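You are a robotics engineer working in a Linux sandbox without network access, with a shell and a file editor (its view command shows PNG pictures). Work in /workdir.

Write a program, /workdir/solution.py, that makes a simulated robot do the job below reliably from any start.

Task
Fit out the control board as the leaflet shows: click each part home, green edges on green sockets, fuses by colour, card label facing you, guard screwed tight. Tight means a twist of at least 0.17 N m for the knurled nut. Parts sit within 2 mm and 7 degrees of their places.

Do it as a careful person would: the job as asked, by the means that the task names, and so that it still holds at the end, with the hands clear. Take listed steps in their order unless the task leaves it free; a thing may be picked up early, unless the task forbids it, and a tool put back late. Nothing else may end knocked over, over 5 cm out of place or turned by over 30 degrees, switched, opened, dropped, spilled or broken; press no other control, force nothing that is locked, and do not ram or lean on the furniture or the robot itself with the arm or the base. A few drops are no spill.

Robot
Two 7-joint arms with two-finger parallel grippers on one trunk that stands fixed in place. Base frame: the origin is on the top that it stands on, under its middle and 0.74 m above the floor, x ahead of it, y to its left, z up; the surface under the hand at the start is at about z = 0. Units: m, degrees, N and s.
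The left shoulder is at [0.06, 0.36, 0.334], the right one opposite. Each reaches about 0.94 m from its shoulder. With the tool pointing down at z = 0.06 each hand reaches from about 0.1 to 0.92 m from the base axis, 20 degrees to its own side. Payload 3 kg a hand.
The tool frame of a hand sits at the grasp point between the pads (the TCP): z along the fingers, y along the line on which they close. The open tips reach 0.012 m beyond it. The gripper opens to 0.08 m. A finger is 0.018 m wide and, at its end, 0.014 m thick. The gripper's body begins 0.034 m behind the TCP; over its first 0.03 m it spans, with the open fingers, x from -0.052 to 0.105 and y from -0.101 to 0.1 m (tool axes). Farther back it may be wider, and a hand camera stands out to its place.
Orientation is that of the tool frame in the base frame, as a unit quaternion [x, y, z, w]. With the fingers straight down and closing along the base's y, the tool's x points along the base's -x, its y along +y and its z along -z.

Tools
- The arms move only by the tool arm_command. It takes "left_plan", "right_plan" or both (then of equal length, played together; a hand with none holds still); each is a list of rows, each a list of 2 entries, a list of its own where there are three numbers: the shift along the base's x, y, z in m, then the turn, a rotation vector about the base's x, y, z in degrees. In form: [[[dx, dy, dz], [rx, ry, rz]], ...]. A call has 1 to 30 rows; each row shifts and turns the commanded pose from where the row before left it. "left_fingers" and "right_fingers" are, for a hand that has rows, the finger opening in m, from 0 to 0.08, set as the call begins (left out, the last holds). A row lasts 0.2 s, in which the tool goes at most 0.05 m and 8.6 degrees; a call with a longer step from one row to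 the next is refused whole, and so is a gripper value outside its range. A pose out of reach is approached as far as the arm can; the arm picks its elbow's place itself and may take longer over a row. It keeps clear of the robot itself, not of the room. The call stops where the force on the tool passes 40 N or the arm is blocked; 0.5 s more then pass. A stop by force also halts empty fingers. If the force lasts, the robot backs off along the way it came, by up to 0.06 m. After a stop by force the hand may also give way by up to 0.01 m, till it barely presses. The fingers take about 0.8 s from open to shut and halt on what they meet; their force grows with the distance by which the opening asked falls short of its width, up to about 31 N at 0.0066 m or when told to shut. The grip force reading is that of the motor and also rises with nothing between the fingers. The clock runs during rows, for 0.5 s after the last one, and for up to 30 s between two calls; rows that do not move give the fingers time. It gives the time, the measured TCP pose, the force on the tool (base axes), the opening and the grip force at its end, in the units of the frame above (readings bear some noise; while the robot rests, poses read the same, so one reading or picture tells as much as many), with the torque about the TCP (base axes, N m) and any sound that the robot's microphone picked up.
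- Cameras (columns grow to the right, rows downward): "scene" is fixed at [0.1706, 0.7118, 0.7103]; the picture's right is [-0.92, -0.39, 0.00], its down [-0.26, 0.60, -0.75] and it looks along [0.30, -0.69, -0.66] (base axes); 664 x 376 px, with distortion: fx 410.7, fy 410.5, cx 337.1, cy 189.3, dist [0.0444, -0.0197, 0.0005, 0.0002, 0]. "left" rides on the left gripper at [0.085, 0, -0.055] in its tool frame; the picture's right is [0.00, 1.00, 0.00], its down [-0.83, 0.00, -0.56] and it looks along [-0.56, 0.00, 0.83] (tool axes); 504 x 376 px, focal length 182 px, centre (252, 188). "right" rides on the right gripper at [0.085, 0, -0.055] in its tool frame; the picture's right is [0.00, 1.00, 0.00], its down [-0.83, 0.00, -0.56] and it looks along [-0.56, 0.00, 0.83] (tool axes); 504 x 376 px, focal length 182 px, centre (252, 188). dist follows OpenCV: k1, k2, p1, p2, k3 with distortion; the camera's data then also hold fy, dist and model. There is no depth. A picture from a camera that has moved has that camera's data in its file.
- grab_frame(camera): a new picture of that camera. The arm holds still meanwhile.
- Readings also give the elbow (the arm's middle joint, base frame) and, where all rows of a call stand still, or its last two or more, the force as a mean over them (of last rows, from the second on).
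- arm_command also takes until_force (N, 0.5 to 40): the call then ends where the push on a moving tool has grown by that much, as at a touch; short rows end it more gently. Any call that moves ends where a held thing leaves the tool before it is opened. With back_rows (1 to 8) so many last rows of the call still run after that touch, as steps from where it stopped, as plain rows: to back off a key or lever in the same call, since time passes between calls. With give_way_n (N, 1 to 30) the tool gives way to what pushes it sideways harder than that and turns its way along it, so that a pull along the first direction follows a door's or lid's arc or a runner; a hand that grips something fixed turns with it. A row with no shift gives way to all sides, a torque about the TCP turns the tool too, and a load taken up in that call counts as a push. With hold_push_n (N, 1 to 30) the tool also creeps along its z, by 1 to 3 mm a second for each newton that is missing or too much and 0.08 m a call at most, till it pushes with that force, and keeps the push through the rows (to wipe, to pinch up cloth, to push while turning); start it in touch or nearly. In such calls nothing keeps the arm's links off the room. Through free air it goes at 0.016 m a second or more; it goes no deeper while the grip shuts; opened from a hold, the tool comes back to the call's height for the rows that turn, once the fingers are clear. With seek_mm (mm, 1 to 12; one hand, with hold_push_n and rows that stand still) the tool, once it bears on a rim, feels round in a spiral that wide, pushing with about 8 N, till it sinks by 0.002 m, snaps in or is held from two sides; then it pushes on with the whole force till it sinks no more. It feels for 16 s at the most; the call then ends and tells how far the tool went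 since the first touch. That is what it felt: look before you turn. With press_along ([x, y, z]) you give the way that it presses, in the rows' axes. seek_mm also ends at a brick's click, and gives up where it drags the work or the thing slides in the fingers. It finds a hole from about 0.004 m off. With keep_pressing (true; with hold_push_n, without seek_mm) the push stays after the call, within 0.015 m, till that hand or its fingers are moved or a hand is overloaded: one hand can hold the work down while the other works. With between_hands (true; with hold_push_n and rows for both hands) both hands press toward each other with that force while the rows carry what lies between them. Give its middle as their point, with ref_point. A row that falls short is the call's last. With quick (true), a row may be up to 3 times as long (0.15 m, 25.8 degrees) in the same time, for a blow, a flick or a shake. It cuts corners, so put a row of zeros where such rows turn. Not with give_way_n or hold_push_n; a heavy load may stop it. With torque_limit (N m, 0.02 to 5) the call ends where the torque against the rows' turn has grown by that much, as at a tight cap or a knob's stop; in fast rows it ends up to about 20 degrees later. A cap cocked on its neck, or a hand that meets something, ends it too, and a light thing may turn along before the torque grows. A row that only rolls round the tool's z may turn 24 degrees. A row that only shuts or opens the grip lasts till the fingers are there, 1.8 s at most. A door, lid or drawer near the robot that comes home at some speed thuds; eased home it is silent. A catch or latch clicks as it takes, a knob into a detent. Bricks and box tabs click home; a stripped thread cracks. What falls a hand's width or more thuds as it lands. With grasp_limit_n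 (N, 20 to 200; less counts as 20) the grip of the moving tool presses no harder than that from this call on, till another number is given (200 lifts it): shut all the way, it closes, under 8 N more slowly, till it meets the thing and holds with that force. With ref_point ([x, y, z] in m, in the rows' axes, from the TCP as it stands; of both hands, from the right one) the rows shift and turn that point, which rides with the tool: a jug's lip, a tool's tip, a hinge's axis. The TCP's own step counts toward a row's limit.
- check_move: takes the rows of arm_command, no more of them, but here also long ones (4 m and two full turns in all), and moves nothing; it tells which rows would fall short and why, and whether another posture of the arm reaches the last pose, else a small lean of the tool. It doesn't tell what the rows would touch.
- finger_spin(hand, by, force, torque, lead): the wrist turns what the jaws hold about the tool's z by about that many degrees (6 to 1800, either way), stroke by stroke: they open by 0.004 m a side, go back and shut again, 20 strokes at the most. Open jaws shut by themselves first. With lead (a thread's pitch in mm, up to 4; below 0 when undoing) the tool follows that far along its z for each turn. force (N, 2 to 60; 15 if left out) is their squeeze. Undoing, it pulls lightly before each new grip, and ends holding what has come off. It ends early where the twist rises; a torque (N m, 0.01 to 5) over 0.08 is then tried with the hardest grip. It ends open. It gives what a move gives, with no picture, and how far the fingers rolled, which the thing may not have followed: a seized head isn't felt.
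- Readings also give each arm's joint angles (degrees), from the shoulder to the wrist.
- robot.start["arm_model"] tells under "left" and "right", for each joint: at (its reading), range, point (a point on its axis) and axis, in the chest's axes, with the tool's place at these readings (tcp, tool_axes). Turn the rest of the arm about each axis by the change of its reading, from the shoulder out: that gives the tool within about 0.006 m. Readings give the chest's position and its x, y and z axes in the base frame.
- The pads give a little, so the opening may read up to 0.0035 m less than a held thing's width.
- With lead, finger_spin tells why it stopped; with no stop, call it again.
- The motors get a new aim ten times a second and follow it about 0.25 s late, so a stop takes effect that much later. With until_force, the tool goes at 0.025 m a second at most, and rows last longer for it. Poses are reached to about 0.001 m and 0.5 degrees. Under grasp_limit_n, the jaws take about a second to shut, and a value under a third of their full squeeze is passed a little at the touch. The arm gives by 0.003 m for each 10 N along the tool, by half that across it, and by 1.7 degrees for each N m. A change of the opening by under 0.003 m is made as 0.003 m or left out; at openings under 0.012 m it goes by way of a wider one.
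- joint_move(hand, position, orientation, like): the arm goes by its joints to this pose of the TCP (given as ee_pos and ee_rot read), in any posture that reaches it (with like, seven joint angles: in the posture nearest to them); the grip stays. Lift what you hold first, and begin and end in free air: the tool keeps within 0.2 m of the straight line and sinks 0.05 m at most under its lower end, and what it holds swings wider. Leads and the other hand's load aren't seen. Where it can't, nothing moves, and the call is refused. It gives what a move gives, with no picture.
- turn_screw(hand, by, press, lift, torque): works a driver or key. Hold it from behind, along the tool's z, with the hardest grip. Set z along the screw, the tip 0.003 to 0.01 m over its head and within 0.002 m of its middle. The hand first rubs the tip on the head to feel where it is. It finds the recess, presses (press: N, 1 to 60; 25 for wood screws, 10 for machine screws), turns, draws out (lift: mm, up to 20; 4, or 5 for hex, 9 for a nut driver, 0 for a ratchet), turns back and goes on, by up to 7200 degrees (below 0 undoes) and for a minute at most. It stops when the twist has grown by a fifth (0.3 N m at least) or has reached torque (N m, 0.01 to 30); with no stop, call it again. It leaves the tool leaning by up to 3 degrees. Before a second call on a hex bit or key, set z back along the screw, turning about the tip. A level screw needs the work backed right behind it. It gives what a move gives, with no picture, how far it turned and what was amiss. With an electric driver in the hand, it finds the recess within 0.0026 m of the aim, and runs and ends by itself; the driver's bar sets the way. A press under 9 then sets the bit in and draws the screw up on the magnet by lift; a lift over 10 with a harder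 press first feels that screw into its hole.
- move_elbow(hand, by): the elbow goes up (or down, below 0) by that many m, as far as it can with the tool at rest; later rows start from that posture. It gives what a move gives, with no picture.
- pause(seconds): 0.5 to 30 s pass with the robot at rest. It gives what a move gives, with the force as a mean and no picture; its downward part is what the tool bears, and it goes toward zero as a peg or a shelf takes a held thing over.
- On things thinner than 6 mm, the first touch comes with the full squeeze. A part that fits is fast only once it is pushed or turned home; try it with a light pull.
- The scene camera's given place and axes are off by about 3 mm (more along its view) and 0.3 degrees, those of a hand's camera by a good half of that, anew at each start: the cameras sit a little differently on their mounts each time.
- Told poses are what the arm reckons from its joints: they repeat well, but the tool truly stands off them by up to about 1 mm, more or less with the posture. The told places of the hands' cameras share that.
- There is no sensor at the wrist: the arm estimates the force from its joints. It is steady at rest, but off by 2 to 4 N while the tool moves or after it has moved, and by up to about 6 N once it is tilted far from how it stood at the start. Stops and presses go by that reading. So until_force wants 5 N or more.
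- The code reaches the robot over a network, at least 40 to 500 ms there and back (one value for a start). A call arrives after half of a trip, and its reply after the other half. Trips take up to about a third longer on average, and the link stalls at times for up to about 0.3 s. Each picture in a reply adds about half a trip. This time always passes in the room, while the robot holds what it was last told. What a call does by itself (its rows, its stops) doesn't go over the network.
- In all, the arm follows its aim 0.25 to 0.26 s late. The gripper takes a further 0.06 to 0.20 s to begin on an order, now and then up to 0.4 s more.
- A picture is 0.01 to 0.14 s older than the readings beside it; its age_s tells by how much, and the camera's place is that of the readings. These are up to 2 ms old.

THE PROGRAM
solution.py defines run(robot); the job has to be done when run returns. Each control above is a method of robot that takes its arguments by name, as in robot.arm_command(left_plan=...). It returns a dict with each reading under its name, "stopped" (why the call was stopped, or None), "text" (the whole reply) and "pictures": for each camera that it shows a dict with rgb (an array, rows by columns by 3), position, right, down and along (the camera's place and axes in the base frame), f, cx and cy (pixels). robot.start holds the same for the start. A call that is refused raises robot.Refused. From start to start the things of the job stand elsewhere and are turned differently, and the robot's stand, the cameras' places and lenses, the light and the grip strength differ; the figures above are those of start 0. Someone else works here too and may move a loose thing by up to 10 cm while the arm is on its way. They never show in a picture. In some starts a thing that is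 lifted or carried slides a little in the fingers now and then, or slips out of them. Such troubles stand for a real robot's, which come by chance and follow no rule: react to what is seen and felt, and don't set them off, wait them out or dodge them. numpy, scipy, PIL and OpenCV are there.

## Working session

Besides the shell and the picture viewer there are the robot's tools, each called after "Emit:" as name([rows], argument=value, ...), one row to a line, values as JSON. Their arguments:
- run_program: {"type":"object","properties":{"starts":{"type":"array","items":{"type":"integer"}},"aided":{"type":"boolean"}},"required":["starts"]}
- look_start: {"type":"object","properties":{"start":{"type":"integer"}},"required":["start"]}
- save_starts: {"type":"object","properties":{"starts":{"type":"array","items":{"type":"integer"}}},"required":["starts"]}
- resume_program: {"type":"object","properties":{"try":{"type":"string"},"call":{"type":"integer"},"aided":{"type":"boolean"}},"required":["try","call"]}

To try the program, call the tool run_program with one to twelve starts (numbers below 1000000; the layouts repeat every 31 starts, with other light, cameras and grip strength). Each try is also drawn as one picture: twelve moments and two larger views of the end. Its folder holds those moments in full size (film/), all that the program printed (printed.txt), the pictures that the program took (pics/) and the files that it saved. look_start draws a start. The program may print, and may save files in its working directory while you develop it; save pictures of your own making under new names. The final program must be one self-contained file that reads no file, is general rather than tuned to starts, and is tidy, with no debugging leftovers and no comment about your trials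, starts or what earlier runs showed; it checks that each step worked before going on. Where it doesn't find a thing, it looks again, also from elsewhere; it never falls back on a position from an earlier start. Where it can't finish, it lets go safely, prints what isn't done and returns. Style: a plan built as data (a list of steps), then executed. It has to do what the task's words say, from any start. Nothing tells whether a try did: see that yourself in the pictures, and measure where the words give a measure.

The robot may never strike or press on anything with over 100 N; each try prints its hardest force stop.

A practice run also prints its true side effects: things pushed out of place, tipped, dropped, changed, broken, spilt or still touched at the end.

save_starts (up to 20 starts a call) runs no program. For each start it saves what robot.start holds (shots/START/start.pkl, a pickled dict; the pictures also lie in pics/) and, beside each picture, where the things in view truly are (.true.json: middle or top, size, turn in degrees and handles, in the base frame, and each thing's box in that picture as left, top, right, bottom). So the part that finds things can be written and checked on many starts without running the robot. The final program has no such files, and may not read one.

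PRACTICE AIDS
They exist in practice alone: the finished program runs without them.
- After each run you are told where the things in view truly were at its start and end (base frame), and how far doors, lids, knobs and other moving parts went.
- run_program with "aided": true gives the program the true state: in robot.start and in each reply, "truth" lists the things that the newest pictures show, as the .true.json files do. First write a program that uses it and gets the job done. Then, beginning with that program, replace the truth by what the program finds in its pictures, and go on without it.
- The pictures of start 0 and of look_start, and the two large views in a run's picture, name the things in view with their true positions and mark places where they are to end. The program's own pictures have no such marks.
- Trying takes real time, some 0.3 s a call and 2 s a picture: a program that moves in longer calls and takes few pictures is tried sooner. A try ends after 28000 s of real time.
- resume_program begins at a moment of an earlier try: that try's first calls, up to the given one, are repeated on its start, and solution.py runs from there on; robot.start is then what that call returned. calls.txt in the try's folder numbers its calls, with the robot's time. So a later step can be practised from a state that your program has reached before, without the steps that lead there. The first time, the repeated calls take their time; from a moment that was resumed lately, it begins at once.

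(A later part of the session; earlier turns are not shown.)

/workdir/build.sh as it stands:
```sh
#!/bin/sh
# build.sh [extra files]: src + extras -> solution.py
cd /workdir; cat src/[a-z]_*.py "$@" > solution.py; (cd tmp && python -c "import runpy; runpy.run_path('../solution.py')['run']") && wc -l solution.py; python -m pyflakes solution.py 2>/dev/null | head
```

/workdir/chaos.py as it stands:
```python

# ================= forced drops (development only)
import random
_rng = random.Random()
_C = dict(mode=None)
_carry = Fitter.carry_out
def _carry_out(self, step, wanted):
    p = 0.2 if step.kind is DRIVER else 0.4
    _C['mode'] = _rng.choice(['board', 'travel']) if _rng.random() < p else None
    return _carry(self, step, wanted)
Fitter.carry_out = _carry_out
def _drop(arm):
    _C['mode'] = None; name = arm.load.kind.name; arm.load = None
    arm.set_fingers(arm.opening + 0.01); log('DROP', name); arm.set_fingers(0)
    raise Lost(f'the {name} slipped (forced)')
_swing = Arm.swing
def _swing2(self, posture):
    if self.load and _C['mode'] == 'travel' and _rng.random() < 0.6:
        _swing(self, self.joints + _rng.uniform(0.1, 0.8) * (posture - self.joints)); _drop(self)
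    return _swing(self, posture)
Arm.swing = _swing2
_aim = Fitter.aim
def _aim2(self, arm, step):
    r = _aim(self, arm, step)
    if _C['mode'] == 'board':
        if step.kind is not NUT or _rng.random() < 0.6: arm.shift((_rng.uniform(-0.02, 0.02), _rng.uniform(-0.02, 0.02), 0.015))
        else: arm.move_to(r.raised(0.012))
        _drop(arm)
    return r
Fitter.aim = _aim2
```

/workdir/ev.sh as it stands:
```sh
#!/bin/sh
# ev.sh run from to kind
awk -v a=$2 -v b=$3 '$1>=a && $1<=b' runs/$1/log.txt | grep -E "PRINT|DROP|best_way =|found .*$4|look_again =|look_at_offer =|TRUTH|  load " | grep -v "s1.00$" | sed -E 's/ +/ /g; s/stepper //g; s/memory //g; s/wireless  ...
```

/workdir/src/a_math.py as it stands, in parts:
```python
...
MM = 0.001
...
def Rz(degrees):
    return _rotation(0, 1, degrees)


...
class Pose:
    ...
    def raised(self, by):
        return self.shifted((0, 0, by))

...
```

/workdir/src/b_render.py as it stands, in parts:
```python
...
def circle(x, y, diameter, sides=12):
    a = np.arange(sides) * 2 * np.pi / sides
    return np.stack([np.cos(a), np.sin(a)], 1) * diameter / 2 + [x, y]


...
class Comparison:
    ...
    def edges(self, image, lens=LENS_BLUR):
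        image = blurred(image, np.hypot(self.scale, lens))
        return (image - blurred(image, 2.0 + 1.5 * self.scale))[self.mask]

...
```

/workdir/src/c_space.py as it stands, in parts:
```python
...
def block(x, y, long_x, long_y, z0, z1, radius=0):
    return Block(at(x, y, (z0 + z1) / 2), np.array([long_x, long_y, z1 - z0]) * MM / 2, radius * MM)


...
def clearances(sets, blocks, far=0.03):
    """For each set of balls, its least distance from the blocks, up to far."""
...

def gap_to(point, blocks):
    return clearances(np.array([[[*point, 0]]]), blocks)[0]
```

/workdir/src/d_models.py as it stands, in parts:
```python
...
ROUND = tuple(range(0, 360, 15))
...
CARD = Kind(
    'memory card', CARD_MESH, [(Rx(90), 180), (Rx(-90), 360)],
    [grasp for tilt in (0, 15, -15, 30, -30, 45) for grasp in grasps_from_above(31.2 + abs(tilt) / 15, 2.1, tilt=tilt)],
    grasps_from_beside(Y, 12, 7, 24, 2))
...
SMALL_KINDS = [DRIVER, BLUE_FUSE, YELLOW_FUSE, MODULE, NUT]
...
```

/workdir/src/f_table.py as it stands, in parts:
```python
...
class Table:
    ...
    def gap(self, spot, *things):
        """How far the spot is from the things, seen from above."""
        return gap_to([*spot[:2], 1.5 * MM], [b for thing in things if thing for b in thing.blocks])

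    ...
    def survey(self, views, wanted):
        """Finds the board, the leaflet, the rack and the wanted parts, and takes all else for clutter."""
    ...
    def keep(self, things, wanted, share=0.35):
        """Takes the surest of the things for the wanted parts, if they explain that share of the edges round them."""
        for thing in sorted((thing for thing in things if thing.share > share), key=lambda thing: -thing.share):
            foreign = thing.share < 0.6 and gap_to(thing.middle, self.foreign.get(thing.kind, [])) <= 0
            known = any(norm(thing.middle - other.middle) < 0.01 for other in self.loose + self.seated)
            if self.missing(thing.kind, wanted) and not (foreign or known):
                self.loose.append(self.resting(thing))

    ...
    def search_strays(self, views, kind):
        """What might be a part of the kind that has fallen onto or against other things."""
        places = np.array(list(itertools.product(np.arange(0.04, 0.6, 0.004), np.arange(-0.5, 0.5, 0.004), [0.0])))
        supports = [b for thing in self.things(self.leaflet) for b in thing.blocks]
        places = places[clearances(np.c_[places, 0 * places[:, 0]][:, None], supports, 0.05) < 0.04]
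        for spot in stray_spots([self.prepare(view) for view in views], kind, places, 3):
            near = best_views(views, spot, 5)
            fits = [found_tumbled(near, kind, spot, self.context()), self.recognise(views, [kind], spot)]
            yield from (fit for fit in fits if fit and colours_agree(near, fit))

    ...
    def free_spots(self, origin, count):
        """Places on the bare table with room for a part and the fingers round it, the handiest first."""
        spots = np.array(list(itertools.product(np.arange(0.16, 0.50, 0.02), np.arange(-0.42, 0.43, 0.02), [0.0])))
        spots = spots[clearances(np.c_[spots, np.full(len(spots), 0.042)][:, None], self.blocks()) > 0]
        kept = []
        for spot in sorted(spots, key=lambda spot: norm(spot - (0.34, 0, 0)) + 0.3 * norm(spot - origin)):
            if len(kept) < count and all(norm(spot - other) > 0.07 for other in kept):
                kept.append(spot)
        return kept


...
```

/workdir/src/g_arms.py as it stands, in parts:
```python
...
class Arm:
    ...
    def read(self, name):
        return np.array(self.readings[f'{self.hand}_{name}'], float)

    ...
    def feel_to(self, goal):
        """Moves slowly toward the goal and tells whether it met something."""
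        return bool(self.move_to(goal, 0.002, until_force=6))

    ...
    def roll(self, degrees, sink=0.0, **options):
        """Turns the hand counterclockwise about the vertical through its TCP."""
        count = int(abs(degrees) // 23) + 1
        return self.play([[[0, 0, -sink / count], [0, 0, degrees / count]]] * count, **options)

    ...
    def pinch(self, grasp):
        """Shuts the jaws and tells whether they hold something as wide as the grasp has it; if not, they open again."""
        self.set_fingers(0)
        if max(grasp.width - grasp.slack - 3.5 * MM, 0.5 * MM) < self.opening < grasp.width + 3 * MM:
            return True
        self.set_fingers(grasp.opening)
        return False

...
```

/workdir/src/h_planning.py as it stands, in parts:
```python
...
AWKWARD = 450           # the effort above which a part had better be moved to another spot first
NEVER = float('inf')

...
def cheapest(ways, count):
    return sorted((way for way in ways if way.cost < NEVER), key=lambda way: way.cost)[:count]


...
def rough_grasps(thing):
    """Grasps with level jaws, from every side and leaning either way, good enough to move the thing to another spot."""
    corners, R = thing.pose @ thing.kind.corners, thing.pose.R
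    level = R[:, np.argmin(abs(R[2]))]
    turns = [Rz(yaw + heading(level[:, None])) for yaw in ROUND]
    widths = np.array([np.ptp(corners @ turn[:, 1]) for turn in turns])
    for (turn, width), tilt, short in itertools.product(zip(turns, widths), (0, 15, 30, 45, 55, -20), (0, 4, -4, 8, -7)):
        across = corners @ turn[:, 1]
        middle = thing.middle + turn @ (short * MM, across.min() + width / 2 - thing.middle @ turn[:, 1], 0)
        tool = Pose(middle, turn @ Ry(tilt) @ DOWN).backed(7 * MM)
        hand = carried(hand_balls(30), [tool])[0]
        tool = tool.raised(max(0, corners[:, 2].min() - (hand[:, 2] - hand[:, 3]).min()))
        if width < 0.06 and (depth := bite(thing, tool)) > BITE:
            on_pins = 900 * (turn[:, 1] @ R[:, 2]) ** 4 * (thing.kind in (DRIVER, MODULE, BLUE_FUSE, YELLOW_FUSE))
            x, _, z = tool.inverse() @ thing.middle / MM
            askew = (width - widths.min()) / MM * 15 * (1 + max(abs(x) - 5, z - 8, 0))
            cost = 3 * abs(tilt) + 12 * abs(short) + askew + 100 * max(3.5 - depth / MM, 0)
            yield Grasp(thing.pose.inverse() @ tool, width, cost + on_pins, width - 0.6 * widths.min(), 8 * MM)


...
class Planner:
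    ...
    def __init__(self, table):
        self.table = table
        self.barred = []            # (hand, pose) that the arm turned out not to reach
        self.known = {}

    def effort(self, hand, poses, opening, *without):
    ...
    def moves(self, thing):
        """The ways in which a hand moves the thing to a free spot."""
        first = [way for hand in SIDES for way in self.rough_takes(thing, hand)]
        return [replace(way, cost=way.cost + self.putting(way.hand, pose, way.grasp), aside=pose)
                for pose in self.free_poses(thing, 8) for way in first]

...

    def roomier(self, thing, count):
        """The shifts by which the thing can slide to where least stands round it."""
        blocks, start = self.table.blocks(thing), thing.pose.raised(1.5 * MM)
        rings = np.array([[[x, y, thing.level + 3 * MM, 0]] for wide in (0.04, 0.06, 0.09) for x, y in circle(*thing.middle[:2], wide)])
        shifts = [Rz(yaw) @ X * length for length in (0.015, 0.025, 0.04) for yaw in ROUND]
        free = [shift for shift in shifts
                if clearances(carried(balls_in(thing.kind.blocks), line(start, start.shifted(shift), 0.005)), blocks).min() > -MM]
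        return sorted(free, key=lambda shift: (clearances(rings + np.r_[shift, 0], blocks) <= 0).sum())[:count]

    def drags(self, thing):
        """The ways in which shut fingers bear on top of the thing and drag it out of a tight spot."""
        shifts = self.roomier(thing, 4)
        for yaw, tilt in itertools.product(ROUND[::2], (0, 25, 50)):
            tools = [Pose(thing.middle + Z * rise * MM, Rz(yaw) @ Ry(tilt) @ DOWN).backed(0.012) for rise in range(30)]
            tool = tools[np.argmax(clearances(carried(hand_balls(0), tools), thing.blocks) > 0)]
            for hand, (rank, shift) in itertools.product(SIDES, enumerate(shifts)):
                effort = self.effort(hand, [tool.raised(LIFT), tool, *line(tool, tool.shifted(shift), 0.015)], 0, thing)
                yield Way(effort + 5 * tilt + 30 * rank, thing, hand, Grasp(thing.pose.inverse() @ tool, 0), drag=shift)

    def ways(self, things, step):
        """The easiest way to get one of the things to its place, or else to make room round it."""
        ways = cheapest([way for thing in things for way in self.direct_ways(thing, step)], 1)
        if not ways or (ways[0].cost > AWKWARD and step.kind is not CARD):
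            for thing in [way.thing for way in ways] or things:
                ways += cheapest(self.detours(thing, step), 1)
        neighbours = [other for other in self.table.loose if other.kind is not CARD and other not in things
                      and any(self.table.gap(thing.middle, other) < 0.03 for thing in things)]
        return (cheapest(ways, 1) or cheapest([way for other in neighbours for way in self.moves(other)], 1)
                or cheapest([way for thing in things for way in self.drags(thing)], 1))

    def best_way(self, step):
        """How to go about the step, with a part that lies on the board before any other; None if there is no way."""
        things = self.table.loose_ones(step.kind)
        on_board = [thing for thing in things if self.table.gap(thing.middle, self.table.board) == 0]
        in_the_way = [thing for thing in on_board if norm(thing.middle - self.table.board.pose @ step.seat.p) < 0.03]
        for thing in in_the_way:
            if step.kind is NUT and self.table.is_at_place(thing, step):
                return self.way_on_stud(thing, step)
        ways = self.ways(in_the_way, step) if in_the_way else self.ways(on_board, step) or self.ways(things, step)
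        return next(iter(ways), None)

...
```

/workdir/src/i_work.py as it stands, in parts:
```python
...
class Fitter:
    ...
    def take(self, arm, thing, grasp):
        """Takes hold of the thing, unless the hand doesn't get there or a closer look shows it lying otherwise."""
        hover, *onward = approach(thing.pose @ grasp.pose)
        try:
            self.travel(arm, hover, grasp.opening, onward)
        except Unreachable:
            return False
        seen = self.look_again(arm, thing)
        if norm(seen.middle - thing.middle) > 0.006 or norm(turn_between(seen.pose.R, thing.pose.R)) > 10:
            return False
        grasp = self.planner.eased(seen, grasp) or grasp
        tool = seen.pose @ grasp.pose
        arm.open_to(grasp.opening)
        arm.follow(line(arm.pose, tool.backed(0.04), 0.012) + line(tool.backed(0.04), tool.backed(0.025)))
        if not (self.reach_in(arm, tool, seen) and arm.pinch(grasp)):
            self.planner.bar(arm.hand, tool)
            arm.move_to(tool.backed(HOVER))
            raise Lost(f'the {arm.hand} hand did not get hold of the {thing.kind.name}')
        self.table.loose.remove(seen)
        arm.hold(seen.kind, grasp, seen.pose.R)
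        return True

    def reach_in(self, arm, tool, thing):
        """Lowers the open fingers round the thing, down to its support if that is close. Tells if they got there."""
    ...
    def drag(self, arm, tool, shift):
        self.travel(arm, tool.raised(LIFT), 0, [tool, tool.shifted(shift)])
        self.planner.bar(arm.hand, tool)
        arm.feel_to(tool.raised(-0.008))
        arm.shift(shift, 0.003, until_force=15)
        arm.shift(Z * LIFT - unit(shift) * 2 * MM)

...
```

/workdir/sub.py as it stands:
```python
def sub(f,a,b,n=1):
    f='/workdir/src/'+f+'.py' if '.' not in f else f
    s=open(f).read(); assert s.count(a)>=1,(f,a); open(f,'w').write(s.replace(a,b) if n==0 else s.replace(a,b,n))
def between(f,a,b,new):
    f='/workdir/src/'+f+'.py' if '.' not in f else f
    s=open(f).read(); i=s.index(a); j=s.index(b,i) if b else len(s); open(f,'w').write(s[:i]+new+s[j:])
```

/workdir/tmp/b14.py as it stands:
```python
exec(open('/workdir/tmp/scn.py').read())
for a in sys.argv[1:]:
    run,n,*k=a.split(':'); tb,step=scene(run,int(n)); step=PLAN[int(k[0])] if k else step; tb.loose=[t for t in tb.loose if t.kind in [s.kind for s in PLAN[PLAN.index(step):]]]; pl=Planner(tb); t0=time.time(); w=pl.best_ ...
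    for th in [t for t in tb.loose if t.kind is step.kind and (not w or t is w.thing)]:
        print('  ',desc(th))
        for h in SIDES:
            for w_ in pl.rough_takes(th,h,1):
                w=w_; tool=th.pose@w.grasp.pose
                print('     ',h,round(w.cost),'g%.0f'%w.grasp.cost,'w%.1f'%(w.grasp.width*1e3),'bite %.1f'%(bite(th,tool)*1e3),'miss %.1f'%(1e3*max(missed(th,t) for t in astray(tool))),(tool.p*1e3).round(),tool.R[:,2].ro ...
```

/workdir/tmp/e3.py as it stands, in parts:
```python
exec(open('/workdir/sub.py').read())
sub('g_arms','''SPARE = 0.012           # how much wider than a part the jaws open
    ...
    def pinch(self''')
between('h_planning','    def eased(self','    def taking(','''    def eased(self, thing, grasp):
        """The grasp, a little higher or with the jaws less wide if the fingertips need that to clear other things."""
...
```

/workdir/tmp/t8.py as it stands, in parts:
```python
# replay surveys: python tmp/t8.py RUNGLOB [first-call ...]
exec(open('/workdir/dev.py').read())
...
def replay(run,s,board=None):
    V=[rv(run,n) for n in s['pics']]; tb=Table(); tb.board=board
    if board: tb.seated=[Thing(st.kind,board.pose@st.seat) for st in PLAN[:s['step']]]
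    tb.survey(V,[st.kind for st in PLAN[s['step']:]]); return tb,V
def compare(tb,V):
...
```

```bash
cd /workdir && cat > tmp/e4.py <<'E'
exec(open('/workdir/sub.py').read())
between('h_planning','    def roomier(','    def drags(','''    def roomier(self, thing, count):
        """The shifts by which the thing can slide to where least stands round it."""
        blocks, middle = self.table.blocks(thing), thing.middle
        body = middle + 0.8 * (thing.pose @ thing.kind.edges[::3] - middle) + Z * MM
        rings = np.array([[x, y, thing.level + 3 * MM] for wide in (0.04, 0.06, 0.09) for x, y in circle(*middle[:2], wide)])
        shifts = [Rz(yaw) @ X * length for length in (0.015, 0.025, 0.04) for yaw in ROUND]
        free = [shift for shift in shifts if all(gaps_to(body + shift * part / 6, blocks).all() for part in range(1, 7))]
        return sorted(free, key=lambda shift: (gaps_to(rings + shift, blocks) == 0).sum())[:count]

''')
between('c_space','def gap_to(',None,'''def gaps_to(points, blocks, far=0.03):
    return clearances(np.c_[points, np.zeros(len(points))][:, None], blocks, far)
''')
sub('f_table','return gap_to([*spot[:2], 1.5 * MM], [b for thing in things if thing for b in thing.blocks])','return gaps_to([[*spot[:2], 1.5 * MM]], [b for thing in things if thing for b in thing.blocks])[0]')
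sub('f_table','gap_to(thing.middle, self.foreign.get(thing.kind, [])) <= 0','gaps_to([thing.middle], self.foreign.get(thing.kind, []))[0] == 0')
sub('f_table','clearances(np.c_[places, 0 * places[:, 0]][:, None], supports, 0.05) < 0.04','gaps_to(places, supports, 0.05) < 0.04')
sub('f_table','clearances(np.c_[spots, np.full(len(spots), 0.042)][:, None], self.blocks()) > 0','gaps_to(spots, self.blocks(), 0.05) > 0.042')
sub('h_planning','''    for (turn, width), tilt, short in itertools.product(zip(turns, widths), (0, 15, 30, 45, 55, -20), (0, 4, -4, 8, -7)):
''','''    squared = np.min([np.roll(widths, by) for by in range(-3, 4)], axis=0)
    for i, tilt, short in itertools.product(range(len(turns)), (0, 15, 30, 45, 55, -20), (0, 4, -4, 8, -7)):
        turn, width = turns[i], widths[i]
''')
sub('h_planning','askew = (width - widths.min())','askew = (width - squared[i])')
between('h_planning','''        neighbours = [other for other''','''    def best_way''','''        ways = cheapest(ways, 1)
        if ways and not (self.thwarted and ways[0].cost > DOUBTFUL):
            return ways
        neighbours = [other for other in self.table.loose if other.kind is not CARD and other not in things
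                      and any(self.table.gap(thing.middle, other) < 0.03 for thing in things)]
        return (cheapest([way for other in neighbours for way in self.moves(other)], 1)
                or cheapest([way for thing in things for way in self.drags(thing)], 1) or ways)

''')
sub('h_planning','''NEVER = float''','''DOUBTFUL = 1400         # the effort above which a part that has escaped the fingers is given more room first
NEVER = float''')
sub('h_planning','''        self.known = {}
''','''        self.thwarted = False       # whether the last try to take a part has failed
        self.known = {}
''')
sub('i_work','''        if not (self.reach_in(arm, tool, seen) and arm.pinch(grasp)):
''','''        self.planner.thwarted = not (self.reach_in(arm, tool, seen) and arm.pinch(grasp))
        if self.planner.thwarted:
''')
sub('i_work','''        arm.feel_to(tool.raised(-0.008))
''','''        self.planner.thwarted = False
        arm.feel_to(tool.raised(-0.008))
''')
sub('tmp/t8.py','''    tb.survey(V,''','''    if board: tb.foreign={k:[block(400,750,1000,500,0,100),block(400,-750,1000,500,0,100)] for k in SMALL_KINDS+[CARD]}
    tb.survey(V,''')
E
./py tmp/e4.py; grep -n "gap_to" src/*; ./build.sh hook.py; rm tmp/scene_039_start251_400.pkl
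(./py tmp/b14.py 039_start251:400 039_start254:602 039_start250:1125 > tmp/o1.txt 2>&1 &); timeout 560 ./py tmp/c3.py; cat tmp/o1.txt; ls runs/039_start254 | grep -v pkl; grep -n "resume\|RESUME" *.py tmp/*.py | head
```

```text
2301 solution.py
    2 1205 fuse[274 162  22] up[0.47 0.88 0.07] s1.00 (71, array([-0.04,  0.  ,  0.  ])) t4
blue fuse 253 280 1205 512 200 248 330 327 342 54
    0 972 fuse[269  77   4] up[0.22 0.97 0.07] s1.00 (131, array([-0.01 , -0.039,  0.   ])) t3
    1 1153 fuse[354  80   5] up[ 0.25 -0.96  0.1 ] s1.00 (204, array([-0.  , -0.04,  0.  ])) t2
    2 1301 fuse[284 278  25] up[1.   0.   0.05] s1.00 (250, array([-0.004,  0.014,  0.   ])) t2
    6 inf fuse[350 236  33] up[ 1. -0. -0.] s1.00 (117, array([0.04, 0.  , 0.  ])) t3
    7 1111 fuse[321 223  18] up[-0.    1.    0.06] s1.00 (124, array([-0.02 ,  0.035,  0.   ])) t2
yellow fuse 972 1153 1301 877 28 30 inf 1111 575 inf
    9 inf fuse[335 120  25] up[-0. -0. -1.] s1.00 [] t2
    0 2015 card[300  98  17] up[ 0. -1. -0.] s1.00 (107, array([-0.008, -0.013,  0.   ])) t3
    1 inf card[266 155  17] up[ 0. -1. -0.] s1.00 (108, array([-0.039,  0.01 ,  0.   ])) t3
    3 inf card[315 197  17] up[-0.  1.  0.] s1.00 (143, array([-0.01 ,  0.039,  0.   ])) t2
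    5 inf card[263 116  17] up[-0.  1. -0.] s1.00 (107, array([-0.013,  0.007,  0.   ])) t3
    6 inf card[311 126  17] up[ 0.  1. -0.] s1.00 (124, array([-0.01 , -0.039,  0.   ])) t2
memory card 2015 inf 880 inf 363 inf inf 0 522 481
    2 inf nut[300 156  23] up[ 0. -0.  1.] s1.00 (123, array([-0.  , -0.04,  0.  ])) t3
    6 inf nut[296 210  24] up[-0.13  0.2   0.97] s1.00 (140, array([0.008, 0.013, 0.   ])) t3
right nut 245 366 inf 284 200 200 inf 200 200 200
calls.txt
film
film.png
log.txt
pics
printed.txt
solution.py
```

```bash
cd /workdir && sleep 200; cat tmp/o1.txt; sed -e 's/p = 0.2 if step.kind is DRIVER else 0.4/p = {CARD: 1, YELLOW_FUSE: 0.5}.get(step.kind, 0)/' -e "s/\['board', 'travel'\]/['board', 'board', 'travel'] if step.kind is CARD else ['board']/" chaos.py > chaos2.py; echo "PLAN[:] = PLAN[5:9]" >> chaos2.py; ./build.sh hook.py chaos2.py; sed -i 's/look_at_offer =/seen_from =/' ev.sh
```

```text
039_start251:400 driver X (382, 'right', 'driver[320  89  25] up[ 0.84  0.01 -0.54] s0.72', '', 'aside', 0.012, None) t24
   driver[320  89  25] up[ 0.84  0.01 -0.54] s0.72
      left 303 g93 w20.7 bite 6.7 miss 0.0 [314.  90.  32.] [ 0.26 -0.04 -0.97] [-0.14 -0.99 -0.  ] base 30
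      right 164 g48 w20.7 bite 7.1 miss 0.0 [316.  89.  32.] [-0. -0. -1.] [-0.14 -0.99 -0.  ] base 30
039_start254:602 memory card (2588, 'left', 'card[297 143  25] up[-0.03  0.81  0.59] s0.63', '', 'aside', 0.005, None) t55
   card[297 143  25] up[-0.03  0.81  0.59] s0.63
      left 2316 g1776 w29.7 bite 4.1 miss 3.8 [288. 138.  39.] [ 0.73  0.37 -0.57] [ 0.45 -0.89 -0.  ] base 30
      right 2364 g1776 w29.7 bite 4.1 miss 3.8 [288. 138.  39.] [ 0.73  0.37 -0.57] [ 0.45 -0.89 -0.  ] base 30
039_start250:1125 memory card (710, 'right', 'card[312  11  17] up[-0.1   0.99 -0.03] s0.63', '', 'aside', 0.012, None) t11
   card[312  11  17] up[-0.1   0.99 -0.03] s0.63
      left 453 g310 w37.1 bite 1.9 miss 1.5 [316.  11.  29.] [ 0.  0. -1.] [-0.05  1.   -0.  ] base 30
      right 448 g310 w37.1 bite 1.9 miss 1.5 [316.  11.  29.] [ 0.  0. -1.] [-0.05  1.   -0.  ] base 30
2332 solution.py
```

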